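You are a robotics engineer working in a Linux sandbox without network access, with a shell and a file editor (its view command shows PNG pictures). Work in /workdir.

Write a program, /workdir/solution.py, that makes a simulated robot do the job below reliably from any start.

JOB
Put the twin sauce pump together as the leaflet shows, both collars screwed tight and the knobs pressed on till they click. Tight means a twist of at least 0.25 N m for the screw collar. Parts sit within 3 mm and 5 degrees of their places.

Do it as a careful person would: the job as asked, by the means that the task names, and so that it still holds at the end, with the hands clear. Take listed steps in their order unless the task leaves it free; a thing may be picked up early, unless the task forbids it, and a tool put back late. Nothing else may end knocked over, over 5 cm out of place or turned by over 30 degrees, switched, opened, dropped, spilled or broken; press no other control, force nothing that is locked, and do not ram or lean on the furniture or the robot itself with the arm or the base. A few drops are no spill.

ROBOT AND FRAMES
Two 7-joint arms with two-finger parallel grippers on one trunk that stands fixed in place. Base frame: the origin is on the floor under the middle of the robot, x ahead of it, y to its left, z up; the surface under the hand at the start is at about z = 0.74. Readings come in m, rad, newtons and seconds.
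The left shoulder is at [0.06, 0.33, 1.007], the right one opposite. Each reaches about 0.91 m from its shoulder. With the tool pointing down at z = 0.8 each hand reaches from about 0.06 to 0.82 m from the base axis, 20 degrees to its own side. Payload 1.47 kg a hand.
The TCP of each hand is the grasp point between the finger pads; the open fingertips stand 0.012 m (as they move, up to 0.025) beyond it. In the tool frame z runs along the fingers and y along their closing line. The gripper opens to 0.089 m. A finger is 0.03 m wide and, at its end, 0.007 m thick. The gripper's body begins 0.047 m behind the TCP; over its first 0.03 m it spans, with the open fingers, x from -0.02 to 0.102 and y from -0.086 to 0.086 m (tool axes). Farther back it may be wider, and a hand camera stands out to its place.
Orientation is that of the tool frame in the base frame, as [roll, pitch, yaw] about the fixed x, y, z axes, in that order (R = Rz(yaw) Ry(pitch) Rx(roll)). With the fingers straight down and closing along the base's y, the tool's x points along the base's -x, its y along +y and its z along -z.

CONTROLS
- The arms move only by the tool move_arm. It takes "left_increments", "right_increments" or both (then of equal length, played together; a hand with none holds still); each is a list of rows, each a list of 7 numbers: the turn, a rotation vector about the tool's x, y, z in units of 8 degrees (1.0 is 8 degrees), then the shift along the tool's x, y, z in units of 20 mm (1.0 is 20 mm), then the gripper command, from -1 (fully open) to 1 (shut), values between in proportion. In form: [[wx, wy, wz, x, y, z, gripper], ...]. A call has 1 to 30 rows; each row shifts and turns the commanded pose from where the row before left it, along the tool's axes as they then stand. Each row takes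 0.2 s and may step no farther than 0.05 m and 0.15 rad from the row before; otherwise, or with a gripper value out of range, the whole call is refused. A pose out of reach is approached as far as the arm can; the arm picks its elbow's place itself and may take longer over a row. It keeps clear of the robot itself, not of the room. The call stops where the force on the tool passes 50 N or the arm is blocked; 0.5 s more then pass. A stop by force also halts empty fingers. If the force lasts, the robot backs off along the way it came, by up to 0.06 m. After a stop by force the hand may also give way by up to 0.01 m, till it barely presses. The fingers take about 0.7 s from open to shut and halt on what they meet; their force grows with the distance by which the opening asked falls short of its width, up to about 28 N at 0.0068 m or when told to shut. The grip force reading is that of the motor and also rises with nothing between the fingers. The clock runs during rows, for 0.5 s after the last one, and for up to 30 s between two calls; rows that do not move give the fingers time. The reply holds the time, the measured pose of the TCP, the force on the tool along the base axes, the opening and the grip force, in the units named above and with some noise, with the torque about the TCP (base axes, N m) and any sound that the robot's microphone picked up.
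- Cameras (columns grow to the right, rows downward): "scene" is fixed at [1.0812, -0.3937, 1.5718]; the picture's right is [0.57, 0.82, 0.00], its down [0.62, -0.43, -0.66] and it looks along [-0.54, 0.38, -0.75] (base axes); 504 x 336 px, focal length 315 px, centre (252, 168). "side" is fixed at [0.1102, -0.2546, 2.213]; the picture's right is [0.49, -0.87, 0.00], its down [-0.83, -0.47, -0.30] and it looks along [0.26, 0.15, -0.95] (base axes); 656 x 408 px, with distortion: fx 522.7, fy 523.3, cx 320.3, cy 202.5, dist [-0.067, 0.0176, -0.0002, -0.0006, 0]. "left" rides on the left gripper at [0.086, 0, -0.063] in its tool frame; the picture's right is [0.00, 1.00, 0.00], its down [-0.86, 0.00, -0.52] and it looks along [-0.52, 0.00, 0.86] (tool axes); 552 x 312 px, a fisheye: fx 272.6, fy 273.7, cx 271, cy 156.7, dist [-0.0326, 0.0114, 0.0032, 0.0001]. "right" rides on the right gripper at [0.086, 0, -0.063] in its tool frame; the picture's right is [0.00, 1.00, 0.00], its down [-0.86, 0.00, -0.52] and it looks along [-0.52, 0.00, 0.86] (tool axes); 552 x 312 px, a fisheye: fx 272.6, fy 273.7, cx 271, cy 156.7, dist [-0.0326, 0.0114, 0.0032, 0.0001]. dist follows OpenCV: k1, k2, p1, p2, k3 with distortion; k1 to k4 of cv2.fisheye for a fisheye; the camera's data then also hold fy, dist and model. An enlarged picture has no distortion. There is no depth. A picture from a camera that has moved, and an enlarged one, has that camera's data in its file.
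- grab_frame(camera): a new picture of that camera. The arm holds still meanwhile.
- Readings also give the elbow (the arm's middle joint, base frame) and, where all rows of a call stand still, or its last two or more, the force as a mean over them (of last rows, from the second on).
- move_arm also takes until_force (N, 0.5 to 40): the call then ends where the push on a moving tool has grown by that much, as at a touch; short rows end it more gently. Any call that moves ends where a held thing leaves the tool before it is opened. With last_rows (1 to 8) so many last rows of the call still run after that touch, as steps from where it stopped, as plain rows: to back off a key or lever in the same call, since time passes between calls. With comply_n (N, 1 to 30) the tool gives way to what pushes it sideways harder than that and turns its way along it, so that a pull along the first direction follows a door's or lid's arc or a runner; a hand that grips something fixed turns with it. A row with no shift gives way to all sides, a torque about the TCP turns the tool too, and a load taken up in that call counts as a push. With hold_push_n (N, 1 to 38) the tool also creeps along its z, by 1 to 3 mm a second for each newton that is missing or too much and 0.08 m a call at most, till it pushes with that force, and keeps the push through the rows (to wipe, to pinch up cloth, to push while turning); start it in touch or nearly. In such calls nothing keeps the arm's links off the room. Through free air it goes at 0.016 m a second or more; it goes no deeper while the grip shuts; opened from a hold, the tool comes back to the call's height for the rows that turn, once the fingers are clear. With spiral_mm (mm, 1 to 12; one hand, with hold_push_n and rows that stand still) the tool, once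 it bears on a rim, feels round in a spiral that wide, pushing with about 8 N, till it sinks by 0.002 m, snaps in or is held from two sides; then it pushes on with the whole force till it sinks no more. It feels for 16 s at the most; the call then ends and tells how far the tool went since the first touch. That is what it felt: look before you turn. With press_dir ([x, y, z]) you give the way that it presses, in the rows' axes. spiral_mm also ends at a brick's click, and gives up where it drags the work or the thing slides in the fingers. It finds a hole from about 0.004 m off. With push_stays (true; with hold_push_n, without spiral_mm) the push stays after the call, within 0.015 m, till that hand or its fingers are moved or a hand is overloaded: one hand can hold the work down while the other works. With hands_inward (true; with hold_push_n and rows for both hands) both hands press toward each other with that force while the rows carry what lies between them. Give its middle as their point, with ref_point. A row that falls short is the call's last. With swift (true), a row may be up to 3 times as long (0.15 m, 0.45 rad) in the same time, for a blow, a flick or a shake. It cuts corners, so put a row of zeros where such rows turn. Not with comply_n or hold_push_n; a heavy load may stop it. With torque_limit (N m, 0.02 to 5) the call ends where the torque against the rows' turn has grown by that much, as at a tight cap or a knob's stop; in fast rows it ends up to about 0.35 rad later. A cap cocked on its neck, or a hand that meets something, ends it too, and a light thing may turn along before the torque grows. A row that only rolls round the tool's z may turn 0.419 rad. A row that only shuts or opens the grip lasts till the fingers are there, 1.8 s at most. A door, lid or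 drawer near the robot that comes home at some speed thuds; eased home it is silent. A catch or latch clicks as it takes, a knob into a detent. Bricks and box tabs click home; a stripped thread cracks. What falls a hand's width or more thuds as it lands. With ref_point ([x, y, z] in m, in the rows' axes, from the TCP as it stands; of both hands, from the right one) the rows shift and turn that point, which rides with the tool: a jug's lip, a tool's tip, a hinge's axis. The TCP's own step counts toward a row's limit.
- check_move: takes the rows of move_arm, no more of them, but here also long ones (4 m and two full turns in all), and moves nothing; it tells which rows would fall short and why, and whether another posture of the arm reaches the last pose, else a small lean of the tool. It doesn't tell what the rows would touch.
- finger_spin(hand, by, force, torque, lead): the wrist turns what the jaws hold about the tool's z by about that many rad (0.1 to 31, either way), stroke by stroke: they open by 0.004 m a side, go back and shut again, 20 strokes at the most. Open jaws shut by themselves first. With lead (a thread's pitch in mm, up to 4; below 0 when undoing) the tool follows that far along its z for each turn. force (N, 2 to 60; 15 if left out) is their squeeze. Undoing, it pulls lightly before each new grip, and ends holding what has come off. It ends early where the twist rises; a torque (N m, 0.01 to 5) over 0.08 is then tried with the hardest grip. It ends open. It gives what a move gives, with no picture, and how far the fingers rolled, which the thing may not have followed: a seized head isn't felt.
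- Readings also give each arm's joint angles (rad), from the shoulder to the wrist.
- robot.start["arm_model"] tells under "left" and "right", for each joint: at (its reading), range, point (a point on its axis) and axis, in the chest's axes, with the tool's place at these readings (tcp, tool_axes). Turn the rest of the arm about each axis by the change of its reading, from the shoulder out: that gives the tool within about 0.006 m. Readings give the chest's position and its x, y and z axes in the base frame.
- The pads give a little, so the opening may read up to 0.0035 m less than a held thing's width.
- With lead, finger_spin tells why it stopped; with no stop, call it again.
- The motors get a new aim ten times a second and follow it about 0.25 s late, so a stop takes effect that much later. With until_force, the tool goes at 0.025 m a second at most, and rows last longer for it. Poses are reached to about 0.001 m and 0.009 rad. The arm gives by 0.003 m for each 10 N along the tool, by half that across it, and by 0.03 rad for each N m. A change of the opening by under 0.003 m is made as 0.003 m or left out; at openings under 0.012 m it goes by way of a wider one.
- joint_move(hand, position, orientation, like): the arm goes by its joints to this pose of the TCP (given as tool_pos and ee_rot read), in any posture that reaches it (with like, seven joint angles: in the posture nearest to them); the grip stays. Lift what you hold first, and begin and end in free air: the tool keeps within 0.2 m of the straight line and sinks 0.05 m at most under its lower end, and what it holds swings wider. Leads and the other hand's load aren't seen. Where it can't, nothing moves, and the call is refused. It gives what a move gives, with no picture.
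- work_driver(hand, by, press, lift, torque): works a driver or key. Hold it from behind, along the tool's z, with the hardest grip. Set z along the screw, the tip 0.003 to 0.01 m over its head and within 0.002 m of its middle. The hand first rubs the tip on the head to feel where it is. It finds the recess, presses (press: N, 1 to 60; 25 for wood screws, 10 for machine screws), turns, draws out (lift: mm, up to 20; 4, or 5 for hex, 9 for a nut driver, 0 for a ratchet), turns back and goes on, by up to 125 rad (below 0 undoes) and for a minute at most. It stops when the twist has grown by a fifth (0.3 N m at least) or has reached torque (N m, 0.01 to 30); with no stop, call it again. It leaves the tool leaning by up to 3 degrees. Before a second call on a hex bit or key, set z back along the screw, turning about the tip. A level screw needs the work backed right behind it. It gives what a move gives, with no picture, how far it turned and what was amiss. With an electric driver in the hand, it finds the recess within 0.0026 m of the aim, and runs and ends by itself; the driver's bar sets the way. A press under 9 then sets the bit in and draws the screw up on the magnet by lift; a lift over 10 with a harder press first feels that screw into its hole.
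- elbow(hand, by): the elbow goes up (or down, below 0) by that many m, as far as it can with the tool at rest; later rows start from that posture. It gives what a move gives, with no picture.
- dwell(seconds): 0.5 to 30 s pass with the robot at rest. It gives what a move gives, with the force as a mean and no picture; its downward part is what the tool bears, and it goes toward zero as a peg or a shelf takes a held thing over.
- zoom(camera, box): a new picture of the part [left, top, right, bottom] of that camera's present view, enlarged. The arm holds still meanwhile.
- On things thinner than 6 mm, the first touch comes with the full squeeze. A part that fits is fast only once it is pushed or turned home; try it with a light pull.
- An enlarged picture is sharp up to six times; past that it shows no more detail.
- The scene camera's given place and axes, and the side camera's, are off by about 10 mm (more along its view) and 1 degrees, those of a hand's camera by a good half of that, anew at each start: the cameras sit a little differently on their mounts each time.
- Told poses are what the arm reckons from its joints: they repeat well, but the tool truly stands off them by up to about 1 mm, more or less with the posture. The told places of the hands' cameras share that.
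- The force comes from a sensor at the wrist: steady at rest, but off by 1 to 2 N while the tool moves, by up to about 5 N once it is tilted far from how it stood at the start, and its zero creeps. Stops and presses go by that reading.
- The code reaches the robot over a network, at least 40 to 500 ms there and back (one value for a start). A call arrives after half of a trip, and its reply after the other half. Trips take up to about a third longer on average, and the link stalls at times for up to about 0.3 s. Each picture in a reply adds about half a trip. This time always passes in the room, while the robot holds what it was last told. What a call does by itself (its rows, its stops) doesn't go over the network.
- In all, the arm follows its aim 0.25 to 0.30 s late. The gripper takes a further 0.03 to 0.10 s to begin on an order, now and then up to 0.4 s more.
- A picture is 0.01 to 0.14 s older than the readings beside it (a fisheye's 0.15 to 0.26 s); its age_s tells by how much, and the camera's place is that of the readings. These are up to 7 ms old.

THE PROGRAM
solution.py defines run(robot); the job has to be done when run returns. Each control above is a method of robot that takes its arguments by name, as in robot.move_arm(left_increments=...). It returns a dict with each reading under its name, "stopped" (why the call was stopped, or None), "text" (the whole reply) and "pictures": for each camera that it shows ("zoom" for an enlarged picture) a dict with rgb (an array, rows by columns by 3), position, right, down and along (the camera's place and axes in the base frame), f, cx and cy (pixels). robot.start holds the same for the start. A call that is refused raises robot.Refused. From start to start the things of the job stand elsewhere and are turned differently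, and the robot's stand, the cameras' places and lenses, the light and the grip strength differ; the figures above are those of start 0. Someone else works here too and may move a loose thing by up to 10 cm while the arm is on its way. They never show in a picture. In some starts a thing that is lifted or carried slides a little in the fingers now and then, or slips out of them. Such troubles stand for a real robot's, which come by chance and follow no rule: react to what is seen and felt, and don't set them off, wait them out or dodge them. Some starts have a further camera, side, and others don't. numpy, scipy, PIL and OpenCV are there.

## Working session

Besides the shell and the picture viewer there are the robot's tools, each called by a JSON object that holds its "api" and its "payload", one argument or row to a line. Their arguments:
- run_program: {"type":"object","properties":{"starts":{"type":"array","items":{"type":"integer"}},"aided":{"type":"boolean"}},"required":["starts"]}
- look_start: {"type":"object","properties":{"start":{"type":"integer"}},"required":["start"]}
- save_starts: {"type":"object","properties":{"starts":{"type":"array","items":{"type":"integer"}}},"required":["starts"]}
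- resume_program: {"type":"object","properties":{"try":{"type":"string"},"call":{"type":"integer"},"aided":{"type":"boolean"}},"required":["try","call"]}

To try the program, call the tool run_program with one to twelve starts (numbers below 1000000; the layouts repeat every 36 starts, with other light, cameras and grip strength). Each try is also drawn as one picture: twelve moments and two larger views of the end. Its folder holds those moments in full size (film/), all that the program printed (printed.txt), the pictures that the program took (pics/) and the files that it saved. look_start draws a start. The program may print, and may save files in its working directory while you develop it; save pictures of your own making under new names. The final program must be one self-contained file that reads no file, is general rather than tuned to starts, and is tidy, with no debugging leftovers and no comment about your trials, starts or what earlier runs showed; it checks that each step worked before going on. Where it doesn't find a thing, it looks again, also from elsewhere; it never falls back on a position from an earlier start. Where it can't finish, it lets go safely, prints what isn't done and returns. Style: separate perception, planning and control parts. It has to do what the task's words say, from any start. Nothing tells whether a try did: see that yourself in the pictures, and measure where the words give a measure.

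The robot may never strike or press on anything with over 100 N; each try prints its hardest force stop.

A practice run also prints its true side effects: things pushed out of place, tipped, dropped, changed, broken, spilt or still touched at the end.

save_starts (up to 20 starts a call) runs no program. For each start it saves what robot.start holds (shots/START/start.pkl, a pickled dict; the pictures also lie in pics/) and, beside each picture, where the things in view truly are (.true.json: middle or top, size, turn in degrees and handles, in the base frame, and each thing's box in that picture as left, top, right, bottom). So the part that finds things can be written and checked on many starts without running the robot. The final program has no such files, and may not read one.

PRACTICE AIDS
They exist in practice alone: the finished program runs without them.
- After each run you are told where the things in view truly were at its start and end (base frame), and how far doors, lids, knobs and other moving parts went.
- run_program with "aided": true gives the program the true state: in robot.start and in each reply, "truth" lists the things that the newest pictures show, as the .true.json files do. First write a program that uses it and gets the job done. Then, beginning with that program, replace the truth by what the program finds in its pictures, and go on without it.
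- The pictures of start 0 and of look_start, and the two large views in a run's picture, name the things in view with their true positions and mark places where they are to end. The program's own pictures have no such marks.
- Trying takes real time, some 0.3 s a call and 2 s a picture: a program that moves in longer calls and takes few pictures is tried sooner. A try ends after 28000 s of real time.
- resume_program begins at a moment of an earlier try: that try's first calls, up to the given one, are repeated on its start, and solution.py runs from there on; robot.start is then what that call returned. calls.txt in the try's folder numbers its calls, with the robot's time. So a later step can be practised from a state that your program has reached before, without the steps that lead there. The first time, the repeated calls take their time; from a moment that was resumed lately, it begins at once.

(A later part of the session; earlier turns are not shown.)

```bash
cd /workdir; cat src/d_picture.py src/e_fit.py src/f_find.py
```

```text
# ======================================================================================
# Perception: pictures
# ======================================================================================

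class Camera:
    """A hand camera: its lens, and how it truly sits on its mount."""

    def __init__(self, data):
        self.focal = np.array([data["f"], data["fy"]])
        self.centre = np.array([data["cx"], data["cy"]])
        self.distortion = np.array(data["dist"])
        self.size = np.array(data["rgb"].shape[1::-1])
        self.mount = np.eye(4)

    def pixels(self, local):
        """Where points, given in the camera's axes, fall in the fisheye frame."""
        off_axis = np.hypot(local[..., 0], local[..., 1])
        angle = np.arctan2(off_axis, local[..., 2])
        bent = angle * np.polyval([*self.distortion[::-1], 1], angle ** 2)
        return self.centre + self.focal * local[..., :2] * (bent / np.maximum(off_axis, 1e-9))[..., None]

    def zoom_box(self, hand, points):
        """The box whose enlargement, a square as wide as the box, shows the points."""
        local = unit(transform(np.linalg.inv(hand @ CAMERA_POSE @ self.mount), points))
        plane = local[:, :2] / np.maximum(local[:, 2:], 0.5)
        middle = np.clip((plane.min(0) + plane.max(0)) / 2, (-0.9, -0.5), (0.9, 0.5))
        half = max(np.abs(plane - middle).max(), 0.17) * np.array([1, 0.1])
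        corners = self.pixels(np.array([(*(middle - half), 1), (*(middle + half), 1)]))
        ends = np.clip([corners.min(0) - (0, 4), corners.max(0) + (0, 4)], 0, self.size)
        return np.round(ends).astype(int).ravel().tolist()


class Picture:
    """One picture, with the camera's pose and a mask of what the robot itself does not hide."""

    def __init__(self, data, camera, robot_spheres):
        self.camera, self.fisheye = camera, data.get("model") == "fisheye"
        self.rgb = cv2.GaussianBlur(data["rgb"].astype(np.float32), (0, 0), 0.7)
        self.focal, self.centre = data["f"], np.array([data["cx"], data["cy"]])
        axes = np.array([data["right"], data["down"], data["along"]]).T
        self.told = frame(data["position"], Rotation.from_matrix(axes).as_matrix())
        self.robot_spheres = robot_spheres
        self.mask_robot()

    @property
    def pose(self):
        return self.told @ self.camera.mount

    @property
    def eye(self):
        return self.pose[:3, 3]

    def project(self, points, pose=None):
        pose = self.pose if pose is None else pose
        local = (points - pose[:3, 3]) @ pose[:3, :3]
        if self.fisheye:
            return self.camera.pixels(local) - 0.5
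        return self.centre - 0.5 + self.focal * local[..., :2] / np.maximum(local[..., 2:], 1e-3)

    def table_colour(self):
        green = greenness(self.rgb) * self.free
        return np.median(self.rgb[green >= 0.6 * np.percentile(green[green >= 0], 90)], 0)

    def colours(self, points):
        """Log red to green, log blue to green and log brightness at the points in view, against the table's."""
        pixels = self.project(points)
        red, green, blue = np.log((sample(self.rgb, pixels) + 10) / (self.table_colour + 10)).T
        return np.c_[red - green, blue - green, green][sample(self.free, pixels) > 0.99]

    def edges(self, blur):
        if blur not in self.edge_fields:
            self.edge_fields[blur] = edge_field(self.rgb, blur) * self.free[..., None]
        return self.edge_fields[blur]

    def mask_robot(self):
        self.edge_fields = {}
        self.free = np.zeros(self.rgb.shape[:2], np.float32)
        self.free[3:-3, 3:-3] = 1
        for *centre, radius in self.robot_spheres:
            ray = centre - self.eye
            if ray @ self.pose[:3, 2] > 1.5 * radius:
                outline = self.project(centre + (radius + 2 * MM) * ring_round(ray, 12))
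                cv2.fillConvexPoly(self.free, np.round(outline).astype(np.int32), 0)

    def hiding(self, points):
        """The same picture, less what the hull of the points covers."""
        picture, hull = copy.copy(self), cv2.convexHull(np.round(self.project(points)).astype(np.int32))
        picture.free = cv2.polylines(cv2.fillConvexPoly(self.free.copy(), hull, 0), [hull], True, 0, 9)
        picture.edge_fields = {}
        return picture


def sample(image, pixels):
    """The image's values at an array of pixel positions; zero outside it."""
    flat = np.asarray(pixels, np.float32).reshape(-1, pixels.shape[-2], 2)
    return cv2.remap(image, flat, None, cv2.INTER_LINEAR).reshape(pixels.shape[:-1] + image.shape[2:])


def edge_field(rgb, blur):
    """Two channels that hold each edge's doubled direction, of length near 1 at any clear edge."""
    smooth = np.log(cv2.GaussianBlur(rgb, (0, 0), blur) + 25)
    gx, gy = (cv2.Sobel(smooth, -1, *order, scale=blur / 8) for order in ((1, 0), (0, 1)))
    xx, yy, xy = ((a * b) @ np.ones(3, np.float32) for a, b in ((gx, gx), (gy, gy), (gx, gy)))
    return np.dstack([xx - yy, 2 * xy]) / (xx + yy + 0.07 ** 2)[..., None]


def greenness(rgb):
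    return (rgb[..., 1] - np.maximum(rgb[..., 0], rgb[..., 2])) / (rgb[..., 1] + 10)


def find_table(pictures, height):
    """The least and greatest x and y of the green table top, as far as the pictures show it."""
    xs, ys = np.arange(0.1, 1.2, 4 * MM), np.arange(-0.9, 0.9, 4 * MM)
    grid = np.stack(np.meshgrid(xs, ys, [height], indexing="ij"), -1)[:, :, 0]
    green = np.zeros(grid.shape[:2], bool)
    for picture in pictures:
        pixels = picture.project(grid)
        level = greenness(sample(picture.rgb, pixels)) * (sample(picture.free, pixels) > 0.99)
        green |= level > 0.6 * np.percentile(level[level > 0], 75)
    green = cv2.morphologyEx(green.astype(np.uint8), cv2.MORPH_OPEN, np.ones((3, 3))) > 0
    rows, columns = green.sum(1) > 60, green.sum(0) > 40
    return np.array([[xs[rows].min(), ys[columns].min()], [xs[rows].max(), ys[columns].max()]])


# ======================================================================================
# Perception: fitting a model's edges to pictures
# ======================================================================================

NO_PRISMS = np.zeros((0, 7))


def doubled(normals):
    return np.stack([normals[..., 0] ** 2 - normals[..., 1] ** 2, 2 * normals[..., 0] * normals[..., 1]], -1)


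class Outline:
    """The edges that a thing at some pose would show in one picture."""

    def __init__(self, edges, pose, picture, blockers=NO_PRISMS):
        rays = edges[:, :3] - transform(np.linalg.inv(pose), picture.eye[None])
        points = edges[:, :3] + edges[:, 9:] * unit(np.cross(edges[:, 3:6], rays))
        places = transform(pose, points)
        pixels = picture.project(places)
        tangents = unit(picture.project(transform(pose, points + 1e-4 * edges[:, 3:6])) - pixels)
        shown = ((rays * edges[:, 6:9]).sum(1) >= 0) & (sample(picture.free, pixels) > 0.99)
        if len(blockers):
            sight = places + np.geomspace(2 * MM, 0.25, 40)[:, None, None] * unit(picture.eye - places)
            shown &= prism_distance(blockers, sight).min(0) > -0.3 * MM
        self.picture, self.points, self.pixels = picture, points[shown], pixels[shown]
        self.tangents, self.normals = tangents[shown], tangents[shown, ::-1] * (-1, 1)
        self.pixel_size = np.linalg.norm(rays, axis=1).mean() / picture.focal

    def __len__(self):
        return len(self.points)

    def match(self, reach):
        """Finds the picture's edge within reach of each sample: its offset in pixels and its clearness."""
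        reach = max(reach / self.pixel_size, 1.5)
        offsets = np.arange(-np.ceil(reach) - 1, np.ceil(reach) + 1.1, 0.5)
        across = self.pixels[:, None] + offsets[:, None] * self.normals[:, None]
        profile = np.mean([sample(self.picture.rgb, across + along * self.tangents[:, None]) for along in (-2, -1, 0, 1, 2)], 0)
        slope = np.linalg.norm(profile[:, 2:] - profile[:, :-2], axis=2)
        before, middle, after = slope[:, :-2], slope[:, 1:-1], slope[:, 2:]
        appeal = ((middle >= before) & (middle >= after)) * middle * np.exp(-(offsets[2:-2] / reach) ** 2)
        best = np.arange(len(self)), appeal.argmax(1)
        bend = np.minimum(before[best] - 2 * middle[best] + after[best], -1e-6)
        self.offsets = offsets[2:-2][best[1]] + np.clip(0.25 * (before[best] - after[best]) / bend, -0.25, 0.25)
        contrast = middle[best] * (appeal[best] > 0) / (profile.mean((1, 2)) + 60)
        self.weights = np.clip(contrast / 0.03 - 0.6, 0, 1)
        return self

    def misfit(self, pose, mount):
        """How far, in pixels, the samples would lie from their matched edges."""
        pixels = self.picture.project(transform(pose, self.points), self.picture.told @ mount)
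        return ((pixels - self.pixels) * self.normals).sum(1) - self.offsets


def outlines(edges, pose, pictures, blockers=NO_PRISMS):
    return [outline for outline in (Outline(edges, pose, picture, blockers) for picture in pictures) if len(outline) > 5]


def nudge(change):
    """The pose for a shift and a rotation vector."""
    return frame(change[..., :3], rotation_matrix(change[..., 3:]))


def robust_step(misfit, weights, change, spread, tolerance):
    """Improves the change so that the misfits vanish, outliers aside; spread is its likely size."""
    residuals = misfit(change)
    jacobian = np.zeros((len(residuals), len(change)))
    for i in np.flatnonzero(spread):
        jacobian[:, i] = (misfit(change + 0.01 * spread * (np.arange(len(change)) == i)) - residuals) / 0.01
    scaled, step = change / np.where(spread > 0, spread, np.inf), np.zeros(len(change))
    for _ in range(8):
        weighted = jacobian.T * weights / (1 + ((residuals + jacobian @ step) / tolerance) ** 2) / 1.5 ** 2
        step = -np.linalg.solve(weighted @ jacobian + np.eye(len(change)), weighted @ residuals + scaled)
    return change + step * spread


def search(edges, pose, pictures, ranges, step, about=None, blockers=NO_PRISMS):
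    """The best pose on a grid: ranges are three shifts and three turns, either way, in the frame about."""
    about = pose if about is None else about
    local = np.linalg.inv(about) @ pose
    size = np.linalg.norm(transform(local, edges[:, :3]), axis=1).mean()
    steps = step / np.array([1, 1, 1, size, size, size])
    axes = [np.arange(-round(extent / pitch), round(extent / pitch) + 1) * pitch for extent, pitch in zip(ranges, steps)]
    poses = about @ nudge(np.array(list(itertools.product(*axes)))) @ local
    scores = np.zeros(len(poses))
    for outline in outlines(edges, pose, pictures, blockers):
        picture = outline.picture
        strength = picture.edges(0.8 * 1.5 ** round(np.log(max(0.6 * step / outline.pixel_size, 1)) / np.log(1.5)))
        scores += (sample(strength, picture.project(transform(poses, outline.points))) * doubled(outline.normals)).sum((1, 2))
    return poses[scores.argmax()] if scores.any() else pose


def refine(edges, pose, pictures, spread, reach=1.5 * MM, about=None, blockers=NO_PRISMS):
    """Fits the pose closely; spread gives the likely shifts and turns in the frame about."""
    about = pose if about is None else about
    local, change = np.linalg.inv(about) @ pose, np.zeros(6)
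    for part in (1, 0.7, 0.5, 0.35):
        seen = [outline.match(part * reach) for outline in outlines(edges, about @ nudge(change) @ local, pictures, blockers)]
        if not seen:
            break
        change = robust_step(
            lambda c: np.concatenate([o.misfit(about @ nudge(c) @ local, o.picture.camera.mount) for o in seen]),
            np.concatenate([o.weights for o in seen]), change, np.array(spread, float),
            max(0.25 * part * reach / seen[0].pixel_size, 0.5))
    return about @ nudge(change) @ local


def support(edges, pose, pictures, blockers=NO_PRISMS, tolerance=0.5 * MM):
    """The share of the visible edge samples that the pictures bear out; less if hardly any are visible.

    Edges of the worst direction count extra, so that a thing does not pass for one shifted along its length.
    """
    seen = [outline.match(2 * tolerance) for outline in outlines(edges, pose, pictures, blockers)]
    total = 0.0
    for outline in seen:
        hits = outline.weights * (np.abs(outline.offsets) < max(tolerance / outline.pixel_size, 0.8))
        across = (outline.normals @ ring_round(UP, 24)[:12, :2].T) ** 8
        total += len(outline) * np.sqrt(hits.mean() * ((hits @ across + hits.mean()) / (across.sum(0) + 1)).min())
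    return total / max(sum(map(len, seen)), len(edges) * (1 if len(pictures) > 1 else 0.2))


def calibrate(camera, stand, close, wide):
    """Finds how the camera sits on its mount, together with the stand's pose, from pictures of the stand."""
    found = []
    for picture in close:
        pose = search(STAND.edges, stand, [picture], (27 * MM, 27 * MM, 27 * MM, 0, 0, 3 * DEG), 4.5 * MM)
        pose = search(STAND.edges, pose, [picture], (4 * MM, 4 * MM, 8 * MM, 0, 0, 2 * DEG), 2 * MM)
        found.append(refine(STAND.edges, pose, [picture], [5 * MM] * 3 + [1 * DEG] * 3, 3 * MM))
    seen = [outline.match(1.5 * MM) for pose, picture in zip(found, close) for outline in outlines(STAND.edges, pose, [picture])]
    spread = np.array([20 * MM, 20 * MM, 1 * MM, 0, 0, 3 * DEG] + [10 * MM] * 3 + [1 * DEG] * 3)
    change = np.zeros(12)
    for reach in np.array([5, 4, 3, 2, 1.5, 1, 0.7]) * MM:
        for tolerance in (8, 2, 0.25 * reach / seen[0].pixel_size):
            change = robust_step(lambda c: np.concatenate([o.misfit(stand @ nudge(c[:6]), nudge(c[6:])) for o in seen]),
                                 np.concatenate([o.weights for o in seen]), change, spread, tolerance)
        camera.mount = nudge(change[6:])
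        for picture in close + wide:
            picture.mask_robot()
        seen = [outline.match(reach) for outline in outlines(STAND.edges, stand @ nudge(change[:6]), close + wide)]
    return stand @ nudge(change[:6])


# ======================================================================================
# Perception: finding things on the table
# ======================================================================================

LIKE_FROM_AFAR = 0.55
RACK_PLACES = {BALL: [(0, 0, 21)], SPRING: [(50, 0, 5)], PLUNGER: [(100, 0, 5)], BARREL: [(157.2, 0, 5)]}


def colour_share(kind, pose, pictures):
    """The share of the thing's skin that shows its colour."""
    colours = np.vstack([picture.colours(transform(pose, kind.skin[:, :3])) for picture in pictures])
    tolerance = 0.11 + 0.4 * np.hypot(*np.subtract(kind.colour[:2], GREY[:2]))
    right = np.linalg.norm(colours[:, :2] - kind.colour[:2], axis=1) < tolerance
    return (right & (colours[:, 2] > kind.colour[2]) & (colours[:, 2] < kind.colour[3])).sum() / max(len(colours), 8)


def likeness(kind, pose, pictures, blockers=NO_PRISMS):
    """From 0 to 1: how well edges and colour bear out that the thing is there."""
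    return np.sqrt(support(kind.edges, pose, pictures, blockers, 0.8 * MM) * colour_share(kind, pose, pictures))


class TableMap:
    """Pictures laid flat over the table at any height; edges at that height coincide in all of them."""
    CELL = 3 * MM

    def __init__(self, pictures, bounds, height):
        self.pictures, self.bounds, self.height = pictures, bounds, height
        self.corner = bounds[0] - 0.03
        self.shape = tuple(((bounds[1] - bounds[0] + 0.06) / self.CELL).astype(int))
        cells = np.moveaxis(np.indices(self.shape), 0, -1)
        self.points = np.dstack([self.corner + cells * self.CELL, np.full(self.shape, height)])
        self.levels = {}

    def level(self, z):
        """The pictures' mean edge field at a height over the table; x runs down the rows, y along them."""
        if z not in self.levels:
            size, total, count = (2 * self.shape[1], 2 * self.shape[0]), 0, 0
            plane = np.array([[0, 0.5, -0.25], [0.5, 0, -0.25], [0, 0, 0]]) * self.CELL
            for picture in self.pictures:
                lens = np.c_[picture.focal * np.eye(3, 2), (*(picture.centre - 0.5), 1)]
                warp = lens @ picture.pose[:3, :3].T @ (plane + np.outer((*self.corner, self.height + z) - picture.eye, UP))
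                rgb, free = (cv2.warpPerspective(image, warp, size, flags=cv2.INTER_LINEAR | cv2.WARP_INVERSE_MAP)
                             for image in (picture.rgb, picture.free))
                free = cv2.erode(free, np.ones((5, 5)))[..., None]
                total, count = total + edge_field(rgb, 0.8) * free, count + free
            mean = cv2.GaussianBlur(total / (count + 0.5), (0, 0), 0.8)
            self.levels[z] = cv2.resize(mean, self.shape[::-1], interpolation=cv2.INTER_AREA)
        return self.levels[z]

    def scores(self, kind, yaw):
        """For each cell: how well the level edges of a thing standing there at this yaw are borne out."""
        edges = kind.edges[(np.abs(kind.edges[:, 5]) < 0.01) & (kind.edges[:, 2] > 1 * MM)]
        edges = edges[::len(edges) // 60 + 1]
        normals = np.cross(UP, edges[:, 3:6]) @ turn(UP, yaw).T
        offsets = (edges[:, :3] @ turn(UP, yaw).T + edges[:, 9:] * normals)[:, :2] / self.CELL
        total = np.zeros(self.shape + (2,), np.float32)
        for offset, z, direction in zip(np.round(offsets).astype(int), edges[:, 2], doubled(normals[:, 1::-1])):
            target = tuple(slice(max(-o, 0), n - max(o, 0)) for o, n in zip(offset, self.shape))
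            source = tuple(slice(max(o, 0), n - max(-o, 0)) for o, n in zip(offset, self.shape))
            total[target] += cv2.multiply(self.level(round(z / (2 * MM)) * 2 * MM)[source], (*direction, 0, 0))
        return total.sum(2) / len(edges)

    def candidates(self, kind, taken, count=30):
        """Likely poses for the kind, the best first, outside the prisms that are taken."""
        size = np.linalg.norm(kind.edges[:, :2], axis=1).mean()
        yaws = np.arange(0, 2 * np.pi / kind.symmetry, 1.3 * self.CELL / size) if kind.symmetry else [0.0]
        best, best_yaw = np.full(self.shape, -1.0), np.zeros(self.shape)
        for yaw in np.linspace(-0.3, 0.3, 25) if kind is LEAFLET else yaws:
            scores = self.scores(kind, yaw)
            best_yaw[scores > best], best = yaw, np.maximum(best, scores)
        off_table = ((self.points[..., :2] < self.bounds[0]) | (self.points[..., :2] > self.bounds[1])).any(2)
        best[off_table | (prism_distance(taken, self.points) < 0)] = -1
        peaks = np.argwhere((best == cv2.dilate(best, np.ones((5, 5)))) & (best > 0.02))
        peaks = peaks[np.argsort(-best[tuple(peaks.T)])][:count]
        return [upright(self.points[tuple(peak)], best_yaw[tuple(peak)]) for peak in peaks]


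def settle(kind, pose, pictures, blockers=NO_PRISMS, extent=3 * MM):
    """Fits a thing that stands upright at a known height near the pose."""
    swing = 1.5 * extent / np.linalg.norm(kind.edges[:, :2], axis=1).mean() if kind.symmetry else 0
    pose = search(kind.edges, pose, pictures, (extent, extent, 0, 0, 0, swing), extent / 4, blockers=blockers)
    return refine(kind.edges, pose, pictures, (extent, extent, 0, 0, 0, swing), 1.2 * MM, blockers=blockers)


def find(kind, table_map, known, count):
    """Up to count things of the kind that are not among the known ones."""
    pictures, blockers = table_map.pictures, prisms_of(known)
    racks = [thing for thing in known if thing.kind is RACK]
    poses = [rack.pose @ frame(np.multiply(place, MM)) for rack in racks for place in RACK_PLACES.get(kind, ())]
    poses += table_map.candidates(kind, blockers)
    rated = []
    for pose in [pose for pose in poses if colour_share(kind, pose, pictures) > 0.3][:count + (12 if kind is SPRING else 6)]:
        pose = settle(kind, pose, pictures, blockers)
        rating = likeness(kind, pose, pictures, blockers)
        if rating > LIKE_FROM_AFAR:
            on_its_post = kind is BALL and pose[2, 3] > table_map.height + 3 * MM
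            rated.append((rating + 0.25 * on_its_post, Thing(kind, pose)))
    found = []
    for _, thing in sorted(rated, key=lambda pair: -pair[0]):
        others = [other for other in known + found if other.kind is not RACK or kind is RACK]
        if prism_distance(prisms_of(others), thing.position[None] * (1, 1, 0))[0] > 5 * MM:
            found.append(thing)
    return found[:count]


def find_stand(picture, table):
    """The stand's rough pose, from one picture of a camera that is not calibrated yet; or None."""
    best, best_rating = None, 0.5
    poses = TableMap([picture], table, TABLE_HEIGHT).candidates(STAND, NO_PRISMS, 3)
    for pose in poses + [pose @ upright((0, 2 * 42.7 * MM, 0), np.pi) for pose in poses]:
        pose = search(STAND.edges, pose, [picture], (18 * MM, 18 * MM, 27 * MM, 0, 0, 3 * DEG), 4.5 * MM)
        pose = refine(STAND.edges, pose, [picture], [5 * MM] * 3 + [1 * DEG] * 3, 4 * MM)
        rating = likeness(STAND, pose, [picture])
        if rating > best_rating:
            best, best_rating = upright((*pose[:2, 3], TABLE_HEIGHT), yaw_of(pose)), rating
    return best
```

```bash
cd /workdir; cat src/g_scene.py src/h_motion.py src/i_grasp.py
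```

```text
# ======================================================================================
# Perception: close looks, and what is known of the scene
# ======================================================================================

INVENTORY = {STAND: 1, LEAFLET: 1, RED_TUB: 1, BROWN_TUB: 1, RACK: 2, TRAY: 1,
             LID: 2, BARREL: 2, COLLAR: 2, KNOB: 2, BALL: 2, PLUNGER: 2, SPRING: 2}
CLEAR_SUPPORT, FAINT_SUPPORT = 0.48, 0.3


def locate_held(kind, expected, hand, picture):
    """The pose of the part in the fingers; it may have slid or pivoted between the pads."""
    pads = hand @ frame((0, 0, fingertip(HANDLING[kind].width) - 6 * MM))
    slid = search(kind.edges, expected, [picture], (8 * MM, 0, 12 * MM, 0, 12 * DEG, 0), 1 * MM, about=pads)
    spread = (1.5 * MM, 0.5 * MM, 1.5 * MM, 0.4 * DEG, 2 * DEG, 0.4 * DEG)
    fits = [refine(kind.edges, pose, [picture], spread, about=pads) for pose in (expected, slid)]
    ratings = [support(kind.edges, pose, [picture]) for pose in fits]
    return fits[int(ratings[1] > ratings[0] + 0.08)]


def locate_seated(kind, seat, pictures, blockers):
    """The pose of a part that was let go at its seat, where it may have stuck higher up; or None."""
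    spin = 2 * DEG * (kind.symmetry > 0)
    stuck = search(kind.edges, raised(seat, 4 * MM), pictures, (3 * MM, 3 * MM, 8 * MM, 0, 0, spin), 0.8 * MM, blockers=blockers)
    spread = (1 * MM, 1 * MM, 1 * MM, 1 * DEG, 1 * DEG, spin)
    fits = [refine(kind.edges, pose, pictures, spread, blockers=blockers) for pose in (seat, stuck)]
    ratings = [support(kind.edges, pose, pictures, blockers, 0.8 * MM) for pose in fits]
    return fits[int(ratings[1] > ratings[0] + 0.08)] if max(ratings) > FAINT_SUPPORT else None


def lies_in_barrel(kind, barrel, picture):
    """Judged from overhead: the ball gleams where the dark inlet was, and the spring's top coil is bright."""
    pose = settle(BARREL, barrel.pose, [picture])

    def colour(radius, z):
        return sample(picture.rgb, picture.project(transform(pose, ring(radius, z)[:, :3]))).mean(0)

    if kind is BALL:
        return colour(1, 48)[1] > 0.85 * colour(5.5, 48)[1]
    return colour(9.7, 87.2)[0] > 0.55 * colour(15.5, 108)[0]


def in_view(thing, picture, blockers):
    return len(Outline(thing.kind.edges, thing.pose, picture, blockers)) > 0.3 * len(thing.kind.edges)


class Scene:
    """The table and the things on it."""

    def __init__(self, pictures):
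        self.table = find_table(pictures, TABLE_HEIGHT)
        self.height = TABLE_HEIGHT
        self.things = []

    def all(self, kind):
        return [thing for thing in self.things if thing.kind is kind]

    def loose(self, kind):
        return [thing for thing in self.all(kind) if not thing.assembled]

    def missing(self):
        return {kind: count - len(self.all(kind)) for kind, count in INVENTORY.items() if len(self.all(kind)) < count}

    def prisms(self):
        """The table, the wall along its left edge and the things; until they are known, all the room they may take."""
        middle, half = self.table.mean(0), np.diff(self.table, axis=0)[0] / 2
        room = [(*middle, 0, *half, 0, self.height), (0, self.table[1, 1] + 1, 0, 2, 1, 0, 3)]
        if not self.all(LEAFLET):
            room += [(*middle, 0, *half, 0.02, self.height + 0.13), (self.table[1, 0], middle[1], 0, 0.22, 0.28, 0, self.height + 0.26)]
        return np.vstack([room, prisms_of(self.things)])

    def ceiling(self):
        """The height up to which loose things stand; any of them may have been moved since it was seen."""
        loose = [thing for thing in self.things if not thing.assembled and thing.kind is not LEAFLET]
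        return self.height + max((prism[6] for thing in loose for prism in thing.kind.prisms), default=0)

    def blockers(self, thing):
        return prisms_of(other for other in self.things if other is not thing)

    def update(self, pictures):
        """Forgets the loose things that the pictures show to be gone, and looks for whatever is missing."""
        for thing in [thing for thing in self.things if not thing.assembled and thing.kind is not LEAFLET]:
            blockers = self.blockers(thing)
            views = [picture for picture in pictures if in_view(thing, picture, blockers)]
            if len(views) > 1:
                thing.pose = settle(thing.kind, thing.pose, views, blockers)
                if likeness(thing.kind, thing.pose, views, blockers) < LIKE_FROM_AFAR - 0.08:
                    self.things.remove(thing)
        table_map = TableMap(pictures, self.table, self.height)
        for kind, count in self.missing().items():
            self.things += find(kind, table_map, self.things, count)

    def confirm(self, thing, picture, least_support):
        """Fits the thing anew in a close picture, and tells whether it is there."""
        blockers = self.blockers(thing)
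        pose = settle(thing.kind, thing.pose, [picture], blockers, 3 * MM if thing.assembled else 6 * MM)
        there = support(thing.kind.edges, pose, [picture], blockers, 0.8 * MM) > least_support
        if there:
            thing.pose = pose
        return there


# ======================================================================================
# Planning: postures, routes and viewpoints
# ======================================================================================

SWIVELS = np.array([0.0, 0.35, 0.7, 1.0, -0.35])
LINK_MARGIN = 15 * MM
TRAVEL_MARGIN = 20 * MM


class Space:
    """The room as one arm meets it: prisms for what stands there, spheres for the other arm, and the least height to travel at."""

    def __init__(self, kinematics, prisms, other_arm, floor):
        self.kinematics, self.prisms, self.other_arm, self.floor = kinematics, prisms, other_arm, floor

    def widened(self, margin):
        return Space(self.kinematics, self.prisms + (0, 0, 0, 0, 0, margin, 0), self.other_arm, self.floor)

    def clearance(self, centres, radii):
        low, high = centres.reshape(-1, 3).min(0), centres.reshape(-1, 3).max(0)
        reach = self.prisms[:, 3:6].sum(1, keepdims=True) + 0.12
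        near = ((self.prisms[:, :2] + reach > low[:2]) & (self.prisms[:, :2] - reach < high[:2])).all(1)
        return (prism_distance(self.prisms[near & (self.prisms[:, 6] > low[2] - 0.12)], centres) - radii).min(-1)

    def gap_to_other_arm(self, centres, radii):
        big, others = radii > 0.015, self.other_arm[self.other_arm[:, 3] > 0.01]
        apart = np.linalg.norm(centres[..., big, None, :] - others[:, :3], axis=-1)
        return (apart - others[:, 3] - radii[big, None]).min((-1, -2)) - 0.02

    def hand_clearance(self, poses, spheres):
        return self.clearance(transform(poses, spheres[:, :3]), spheres[:, 3])

    def hover_clearance(self, poses, spheres):
        centres, radii = transform(poses, spheres[:, :3]), spheres[:, 3]
        return np.minimum(self.clearance(centres, radii), (centres[..., 2] - radii).min(-1) - self.floor)

    def arm_clearance(self, joints):
        links = self.kinematics.link_spheres(joints)
        return np.minimum(self.clearance(*links), self.gap_to_other_arm(*links))

    def postures(self, paths):
        """For short paths of poses, one a row: the best joint angles along each, and their cost."""
        count, length = paths.shape[:2]
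        joints, cost = np.zeros((count, length, 7)), np.full(count, np.inf)
        stretch = self.kinematics.stretch(paths).min(1)
        within = np.flatnonzero(stretch > 8 * MM)
        for swivel in SWIVELS:
            within = within[cost[within] > 0.4 * abs(swivel)]
            if not len(within):
                break
            tried, reached = self.kinematics.inverse(paths[within].reshape(-1, 4, 4), swivel)
            tried = tried.reshape(-1, length, 7)
            gap, slack = self.arm_clearance(tried).min(1), self.kinematics.slack(tried).min(1)
            smooth = np.abs(np.diff(tried, axis=1)).max((1, 2), initial=0) < 1.5
            price = 0.4 * abs(swivel) + 2 * shortfall(gap, 0.07) ** 2 + shortfall(slack, 0.35)
            better = reached.reshape(-1, length).all(1) & smooth & (gap > LINK_MARGIN) & (price < cost[within])
            joints[within[better]], cost[within[better]] = tried[better], price[better]
        return joints, cost + shortfall(stretch, 0.035)

    def travel_clearance(self, joints, spheres):
        poses = self.kinematics.forward(joints)[2]
        to_other_arm = self.gap_to_other_arm(transform(poses, spheres[:, :3]), spheres[:, 3])
        return np.minimum.reduce([self.hover_clearance(poses, spheres), to_other_arm, self.arm_clearance(joints)])

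    def is_free(self, first, last, spheres):
        """Whether the joints can go evenly from one posture to the other."""
        joints = np.linspace(first, last, 8 + int(np.abs(last - first).max() / 0.06))
        places = self.kinematics.forward(joints)[2][:, :3, 3]
        detour = np.linalg.norm(places - np.linspace(places[0], places[-1], len(places)), axis=1).max()
        if detour > 0.16 or places[:, 2].min() < places[[0, -1], 2].min() - 0.04:
            return False
        gaps = self.travel_clearance(joints, spheres)
        return gaps.min() > min(TRAVEL_MARGIN, gaps[[0, -1]].min() - 2 * MM)

    def route(self, first, last, spheres):
        """Postures that lead from the first to the last through free air."""
        if self.is_free(first, last, spheres):
            return [last]
        nodes = np.vstack([first, last, self.waypoints(first, last, spheres)])
        lengths = np.linalg.norm((nodes[:, None] - nodes) * [1, 1, 1, 1, 0.5, 0.5, 0.2], axis=-1) + 0.3
        checked = set()
        for _ in range(400):
            distance, towards = dijkstra(lengths, indices=1, return_predecessors=True)
            if np.isinf(distance[0]):
                break
            chain = [0]
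            while chain[-1] != 1:
                chain.append(towards[chain[-1]])
            for a, b in zip(chain, chain[1:]):
                if (a, b) not in checked and not self.is_free(nodes[a], nodes[b], spheres):
                    lengths[a, b] = lengths[b, a] = 0
                    break
                checked.add((a, b))
            else:
                return list(nodes[chain[1:]])
        raise Trouble("no free route for the arm")

    def waypoints(self, first, last, spheres):
        """Free postures above both ends of a route, drawn in toward the shoulder by various amounts."""
        poses = []
        for end in self.kinematics.forward(np.array([first, last]))[2]:
            inward = unit((self.kinematics.shoulder + (0.2, -0.15 * self.kinematics.outward, 0) - end[:3, 3]) * (1, 1, 0))
            for rise, pull, spin in itertools.product((0.03, 0.08, 0.16, 0.26), (0, 0.06, 0.16), (0, -1.5, 1.5)):
                poses.append(frame(end[:3, 3] + rise * UP + pull * inward, turn(UP, spin) @ end[:3, :3]))
        joints, cost = self.postures(np.array(poses)[:, None])
        joints = joints[np.isfinite(cost), 0]
        return joints[self.travel_clearance(joints, spheres) > TRAVEL_MARGIN] if len(joints) else joints

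    def viewpoint(self, target, yaw, lean, distance):
        """The posture nearest to the wished one from which the camera sees the target, past open fingers."""
        changes = np.array(list(itertools.product(np.arange(-60, 61, 15), (-8, 0, 8, 16, 24), (0.8, 0.9, 1, 1.2))))
        rotations = pointing_down(yaw + changes[:, 0] * DEG, lean + changes[:, 1] * DEG)
        sight = CAMERA_POSE[:3, 3] + distance * changes[:, 2:] * (turn(LEFT, 10 * DEG - CAMERA_PITCH) @ UP)
        poses = frame(target - (rotations @ sight[..., None])[..., 0], rotations)
        joints, cost = self.postures(poses[:, None])
        cost += np.abs(changes - (0, 0, 1)) @ (1 / 40, 1 / 20, 4)
        cost[self.travel_clearance(joints[:, 0], gripper_spheres(FULL_OPENING)) < TRAVEL_MARGIN] = np.inf
        return joints[cost.argmin(), 0] if np.isfinite(cost.min()) else None

    def overhead(self, target, near):
        """A posture, like the near one, in which the camera stands straight over the target."""
        stances = np.array(list(itertools.product(np.arange(0, 360, 20) * DEG, (0, 0.2, 0.4, 0.6), (0.13, 0.16, 0.19))))
        rotations = pointing_down(stances[:, 0], stances[:, 1])
        poses = frame(target + stances[:, 2:] * UP - rotations @ CAMERA_POSE[:3, 3], rotations)
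        joints, cost = self.postures(poses[:, None])
        cost += np.linalg.norm(joints[:, 0] - near, axis=1)
        cost[self.travel_clearance(joints[:, 0], gripper_spheres(0.04)) < TRAVEL_MARGIN] = np.inf
        return joints[cost.argmin(), 0] if np.isfinite(cost.min()) else None


def shortfall(value, wanted):
    """0 where the value is at least the wanted one, rising to 1 as it falls to zero."""
    return np.clip(1 - value / wanted, 0, 1)


# ======================================================================================
# Planning: grasps
# ======================================================================================

LEANS = np.array([0, 10, 20, 30, 40, -10, -20]) * DEG
HEADING_STEP = 10 * DEG
LONGEST_STROKE = 150 * DEG
FINGER_GAPS = np.array([9, 4.5]) * MM
ROOM_COSTS = ((1.2 * MM, np.inf), (3.5 * MM, 2.0), (7 * MM, 0.6))  # The cost of having less room beside the fingers.
LIFTS = np.array([0.05, 0.07, 0.09, 0.11, 0.135, 0.16, 0.2])


@dataclass
class Approach:
    """A straight way down to a pose of the hand, from a hover posture that lies lift above it."""
    hand: np.ndarray
    lift: float
    hover: np.ndarray
    opening: float
    stroke: float
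    cost: float


@dataclass
class Plan:
    side: str
    thing: Thing
    seat: Seat
    hold: np.ndarray  # The tool's pose in the part's frame.
    pick: Approach
    place: Approach
    cost: float


def hand_on_part(handling, site, lean):
    """The tool's pose in the part's frame. A leaning hand takes the part near the pads' low corner."""
    x, y, heading = site
    aside = np.clip(30 * MM * np.sin(lean), -7 * MM, 7 * MM)
    height = handling.lowest + (15 * MM - abs(aside)) * abs(np.sin(lean))
    rotation = pointing_down(heading, lean)
    return frame((x, y, height) - rotation @ (-aside, 0, fingertip(handling.width)), rotation)


def grips(kind):
    """The tool's possible poses in the part's frame, and what each costs."""
    handling = HANDLING[kind]
    options = list(itertools.product(handling.sites, LEANS))
    costs = [(lean / 0.6) ** 2 * (1 if lean > 0 else 5) + 0.3 * (site[0] != 0) + 0.4 * (kind is LID) * abs(np.cos(site[2]))
             for site, lean in options]
    return np.array([hand_on_part(handling, site, lean) for site, lean in options]), np.array(costs)


def finger_room(space, hands, width):
    """The cost of the room that the fingers have at each pose, and their best opening for going in or coming out."""
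    costs = np.zeros((len(FINGER_GAPS), len(hands)))
    for cost, gap in zip(costs, FINGER_GAPS):
        spheres = gripper_spheres(width + 2 * gap)
        for margin, price in ROOM_COSTS:
            cost[(cost == 0) & (space.widened(margin).hand_clearance(hands, spheres) < 0)] = price
    costs[1] += 0.05
    return costs.min(0), width + 2 * FINGER_GAPS[costs.argmin(0)]


def free_strokes(usable):
    """For each heading in each row: how far the hand can turn on clockwise through usable headings."""
    ahead = np.array([np.roll(usable, -k, axis=1) for k in range(round(LONGEST_STROKE / HEADING_STEP) + 1)])
    return (np.cumprod(ahead, axis=0).sum(0) - 1) * HEADING_STEP


def approaches(space, kind, pose, holds, placing):
    """For each hold, the best approach to the part at the pose, over the turns that leave it the same; or None."""
    handling = HANDLING[kind]
    turns = np.arange(0, 2 * np.pi - 0.01, 2 * np.pi / kind.symmetry if kind.symmetry else HEADING_STEP)
    hands = (pose @ upright(yaw=-turns) @ holds[:, None]).reshape(-1, 4, 4)
    hold_of = np.repeat(np.arange(len(holds)), len(turns))
    cost, (opening, lift, stroke) = np.full(len(hands), np.inf), np.zeros((3, len(hands)))
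    usable = np.flatnonzero(space.kinematics.stretch(hands) > 0)
    if len(usable):
        cost[usable], opening[usable] = finger_room(space, hands[usable], handling.width)
    least_lift = handling.entry - handling.release + 40 * MM if placing else 0
    for i in np.unique(hold_of[np.isfinite(cost)]):
        usable = np.flatnonzero(np.isfinite(cost) & (hold_of == i))
        spheres = laden_spheres(kind, holds[i], opening[usable].max())
        clear = (space.hover_clearance(raised(hands[usable][:, None], LIFTS), spheres) > 22 * MM) & (LIFTS >= least_lift)
        lift[usable] = LIFTS[clear.argmax(1)]
        cost[usable[~clear.any(1)]] = np.inf
    usable, hovers = np.flatnonzero(np.isfinite(cost)), np.zeros((len(hands), 7))
    if len(usable):
        joints, posture_cost = space.postures(np.stack([raised(hands[usable], lift[usable]), hands[usable]], 1))
        hovers[usable], cost[usable] = joints[:, 0], cost[usable] + posture_cost
    if placing and kind is COLLAR:
        stroke = free_strokes(cost.reshape(len(holds), -1) < 2.5).ravel()
        cost += np.where(stroke > 25 * DEG, 3 * shortfall(stroke, LONGEST_STROKE), np.inf)
    best = cost.reshape(len(holds), -1).argmin(1) + len(turns) * np.arange(len(holds))
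    return [Approach(hands[i], lift[i], hovers[i], opening[i], stroke[i], cost[i]) if np.isfinite(cost[i]) else None for i in best]


def laden_spheres(kind, hold, opening):
    return np.vstack([gripper_spheres(opening), place_spheres(underside(kind), np.linalg.inv(hold))])


def plans(spaces, things, seats):
    """For each pair of a thing and a seat, the cheapest way to bring it there with one of the arms."""
    kind, best = things[0].kind, {}
    holds, hold_costs = grips(kind)
    for side, space in spaces.items():
        picks = {thing: approaches(space, kind, thing.pose, holds, False) for thing in things}
        if not any(map(any, picks.values())):
            continue
        places = {seat: approaches(space, kind, raised(seat.pose, HANDLING[kind].release), holds, True) for seat in seats}
        for thing, seat in itertools.product(things, seats):
            for hold, hold_cost, pick, place in zip(holds, hold_costs, picks[thing], places[seat]):
                if pick and place:
                    plan = Plan(side, thing, seat, hold, pick, place, hold_cost + pick.cost + place.cost)
                    best[thing, seat] = min(plan, best.get((thing, seat), plan), key=lambda p: p.cost)
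    return list(best.values())


def next_plan(options):
    """The plan that is cheapest together with the best one that it leaves for the other seat."""
    def total(plan):
        rest = [other.cost for other in options if other.thing is not plan.thing and other.seat is not plan.seat]
        return 1.01 * plan.cost + min(rest, default=100)
    return min(options, key=total)
```

```bash
cd /workdir; cat src/k_control.py src/l_cell.py src/n_job.py
```

```text
# ======================================================================================
# Control
# ======================================================================================

class Link:
    """The connection to the robot; it keeps the newest readings."""

    def __init__(self, robot):
        self.robot, self.readings = robot, dict(robot.start)

    def call(self, control, **arguments):
        try:
            reply = getattr(self.robot, control)(**arguments)
        except self.robot.Refused as refusal:
            raise Trouble(f"{control} was refused: {refusal}") from refusal
        self.readings.update(reply)
        return reply


class Arm:
    """One arm with its gripper and camera. Rows are relative, so the commanded pose is tracked here."""

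    def __init__(self, link, side):
        self.link, self.side = link, side
        self.kinematics = Kinematics(link.readings, side)
        self.camera = Camera(link.readings["pictures"][side])
        self.aim = self.pose
        self.asked_opening = self.opening

    def reading(self, name):
        return np.array(self.link.readings[f"{self.side}_{name}"], float)

    @property
    def pose(self):
        return frame(self.reading("tool_pos"), Rotation.from_euler("xyz", self.reading("ee_rot")).as_matrix())

    @property
    def joints(self):
        return self.reading("joint angles")

    @property
    def opening(self):
        return float(self.reading("opening"))

    def spheres(self):
        return np.vstack([np.column_stack(self.kinematics.link_spheres(self.joints)),
                          place_spheres(gripper_spheres(self.opening), self.pose)])

    def rows(self, poses):
        """Rows that lead through the poses, and where they end. The robot takes shifts in whole tenths of a millimetre."""
        rows, aim, grip = [], self.aim, np.clip(1 - 2 * self.asked_opening / FULL_OPENING, -1, 1)
        for pose in poses:
            step = np.linalg.inv(aim) @ pose
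            rotation, shift = np.round(rotation_vector(step[:3, :3]), 4), np.round(step[:3, 3], 4)
            rows.append(np.r_[rotation / (8 * DEG), shift / 0.02, grip].tolist())
            aim = aim @ frame(shift, rotation_matrix(rotation))
        return rows, aim

    def follow(self, poses, **options):
        """Moves through the poses, one a row, and returns the last reply; a stop ends the move."""
        for first in range(0, len(poses), 30):
            rows, aim = self.rows(poses[first:first + 30])
            reply = self.link.call("move_arm", **{f"{self.side}_increments": rows}, **options)
            self.aim = self.pose if reply["stopped"] else aim
            if reply["stopped"]:
                break
        return reply

    def move(self, target, step=0.02, **options):
        """Moves in a straight line, by at most step a row."""
        shift = target[:3, 3] - self.aim[:3, 3]
        rotation = rotation_vector(self.aim[:3, :3].T @ target[:3, :3])
        count = int(max(np.linalg.norm(shift) / step, np.linalg.norm(rotation) / 0.1)) + 1
        parts = np.arange(1, count + 1)[:, None] / count
        return self.follow(frame(self.aim[:3, 3] + parts * shift, self.aim[:3, :3] @ rotation_matrix(parts * rotation)), **options)

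    def set_opening(self, opening):
        self.asked_opening = opening
        return self.follow([self.aim])

    def swing(self, joints):
        """Goes by the joints to a posture."""
        pose = self.kinematics.forward(joints)[2]
        angles = Rotation.from_matrix(pose[:3, :3]).as_euler("xyz")
        reply = self.link.call("joint_move", hand=self.side, position=pose[:3, 3].tolist(),
                               orientation=angles.tolist(), like=joints.tolist())
        self.aim = self.pose if reply["stopped"] else pose
        return reply

    def photograph(self, points, hidden_by):
        reply = self.link.call("zoom", camera=self.side, box=self.camera.zoom_box(self.pose, points))
        return Picture(reply["pictures"]["zoom"], self.camera, hidden_by)

    def rest(self, seconds=0.5):
        return self.link.call("dwell", seconds=seconds)


class Cell:
    """Both arms in their room: free moves and pictures."""

    def __init__(self, robot):
        self.link = Link(robot)
        self.arms = {side: Arm(self.link, side) for side in ("left", "right")}
        self.scene = Scene([Picture(robot.start["pictures"][side], arm.camera, self.spheres()) for side, arm in self.arms.items()])
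        self.parked = {}
        self.active = None

    def spheres(self):
        return np.vstack([arm.spheres() for arm in self.arms.values()])

    def space(self, arm):
        other = self.arms["right" if arm.side == "left" else "left"]
        return Space(arm.kinematics, self.scene.prisms(), self.parked.get(other.side, other.spheres()), self.scene.ceiling())

    def travel(self, arm, joints, spheres=None, settle=True):
        """Takes the arm through free air to a posture, once the other arm is out of its way."""
        if self.active not in (arm, None):
            self.park(self.active)
        self.active = arm
        spheres = gripper_spheres(arm.opening) if spheres is None else spheres
        for posture in self.space(arm).route(arm.joints, joints, spheres):
            expect_free(arm.swing(posture))
        if settle:
            arm.rest()

    def park(self, arm):
        outward = arm.kinematics.outward
        poses = frame((0.30, 0.27 if outward > 0 else -0.36, 1.18), pointing_down(outward * np.array([90, 120, 150]) * DEG, 0))
        joints, cost = self.space(arm).postures(poses[:, None])
        self.travel(arm, joints[cost.argmin(), 0], settle=False)
        self.parked[arm.side], self.active = arm.spheres(), None

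    def close_up(self, arm, points, margin=12 * MM):
        return arm.photograph(np.vstack([points + margin * axis for axis in (AHEAD, -AHEAD, LEFT, -LEFT)]), self.spheres())

    def views(self, arm, target, radius, stances):
        """Pictures of the target from each yaw, lean and distance that the arm can come near to."""
        pictures = []
        for yaw, lean, distance in stances:
            joints = self.space(arm).viewpoint(target, arm.kinematics.outward * yaw * DEG, lean * DEG, distance)
            if joints is not None:
                self.travel(arm, joints)
                pictures.append(arm.photograph(target + radius * ring_round(target - (arm.pose @ CAMERA_POSE)[:3, 3], 12), self.spheres()))
        return pictures


def expect_free(reply):
    if reply["stopped"]:
        raise Trouble(f"a free move was stopped: {reply['stopped']}")


# ======================================================================================
# The job
# ======================================================================================

# Yaw, lean and distance of the hand camera.
OVERVIEWS = ((200, 10, 0.5), (100, 0, 0.5), (20, 0, 0.5))
STAND_VIEWS = ((200, 10, 0.42), (270, 0, 0.30), (170, 25, 0.26), (90, -10, 0.26), (20, 0, 0.32))
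WIDE_VIEWS = ((-35, 0, 0.48), (40, 0, 0.48), (120, 0, 0.48), (190, 15, 0.48))
NEAR_VIEWS = ((0, 0, 0.36), (100, 0, 0.36), (200, 15, 0.36))
FRONT_VIEWS = ((60, 0, 0.42), (160, 0, 0.42))
OTHER_VIEWS = ((0, 0, 0.42), (80, 0, 0.42), (160, 10, 0.42), (240, 10, 0.42))


def survey(cell):
    """Calibrates both hand cameras on the stand and finds everything on the table."""
    scene, pictures, stands = cell.scene, [], []
    middle = np.array([*scene.table.mean(0), TABLE_HEIGHT + 0.02])
    for side in ("right", "left"):
        cell.park(cell.arms[side])
    for arm in cell.arms.values():
        wide, stand = [], None
        for stance in OVERVIEWS:
            wide += cell.views(arm, middle - 0.04 * AHEAD, 0.32, [stance])
            stand = find_stand(wide[-1], scene.table) if wide else None
            if stand is not None:
                break
        else:
            raise Trouble("the stand is nowhere to be seen")
        close = cell.views(arm, stand[:3, 3] + 0.02 * UP, 0.15, STAND_VIEWS)
        wide += cell.views(arm, middle + (-0.05, 0.28 * arm.kinematics.outward, 0), 0.34, WIDE_VIEWS)
        wide += cell.views(arm, middle - 0.2 * AHEAD, 0.26, FRONT_VIEWS)
        stands.append(calibrate(arm.camera, stand, close, wide))
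        pictures += wide
    cell.park(arm)
    scene.table, scene.height = find_table(pictures, TABLE_HEIGHT), np.mean(stands, 0)[2, 3]
    scene.things.append(Thing(STAND, upright((*np.mean(stands, 0)[:2, 3], scene.height), yaw_of(stands[0])), assembled=True))
    scene.update(pictures)
    for kind in scene.missing():
        look_again(cell, kind)


def look_again(cell, kind, last_seen=None):
    """Looks for a missing thing of the kind: round the place where it was last seen, then all over the table."""
    middle = np.array([*cell.scene.table.mean(0), cell.scene.height + 0.02])
    spots = [(middle + (x, y, 0), 0.26, OTHER_VIEWS) for x, y in ((-0.05, 0.3), (-0.17, 0), (-0.05, -0.3))]
    if last_seen is not None:
        place = np.array([*last_seen[:2], middle[2]])
        spots = [(place, 0.19, NEAR_VIEWS)] + sorted(spots, key=lambda spot: np.linalg.norm(spot[0] - place))
    for target, radius, stances in spots:
        if kind in cell.scene.missing():
            cell.scene.update(cell.views(cell.arms["left" if target[1] > 0.03 else "right"], target, radius, stances))


def fill(cell, seats):
    """Does one step of the leaflet."""
    troubles, last_seen = 0, None
    while empty := [seat for seat in seats if seat.thing is None]:
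        kind = empty[0].kind
        just_seen = kind in cell.scene.missing()
        look_again(cell, kind, last_seen)
        things = cell.scene.loose(kind)
        if not things:
            raise Trouble(f"no {kind.name} was found")
        options = plans({side: cell.space(arm) for side, arm in cell.arms.items()}, things, [seat for seat in empty if seat.kind is kind])
        if not options:
            raise Trouble(f"there is no way to bring the {kind.name} to its place")
        transfer = Transfer(cell, next_plan(options), just_seen)
        last_seen = transfer.thing.position
        try:
            transfer.run()
        except Trouble as trouble:
            print(f"Trouble: {trouble}")
            transfer.abandon()
            troubles += 1
            if troubles > 3 or transfer.fastened:
                raise


def run(robot):
    cell = Cell(robot)
    try:
        survey(cell)
        for seats in leaflet_steps(cell.scene.all(STAND)[0]):
            fill(cell, seats)
        cell.park(cell.active)
    except Trouble as trouble:
        print("Not done:", trouble)
```

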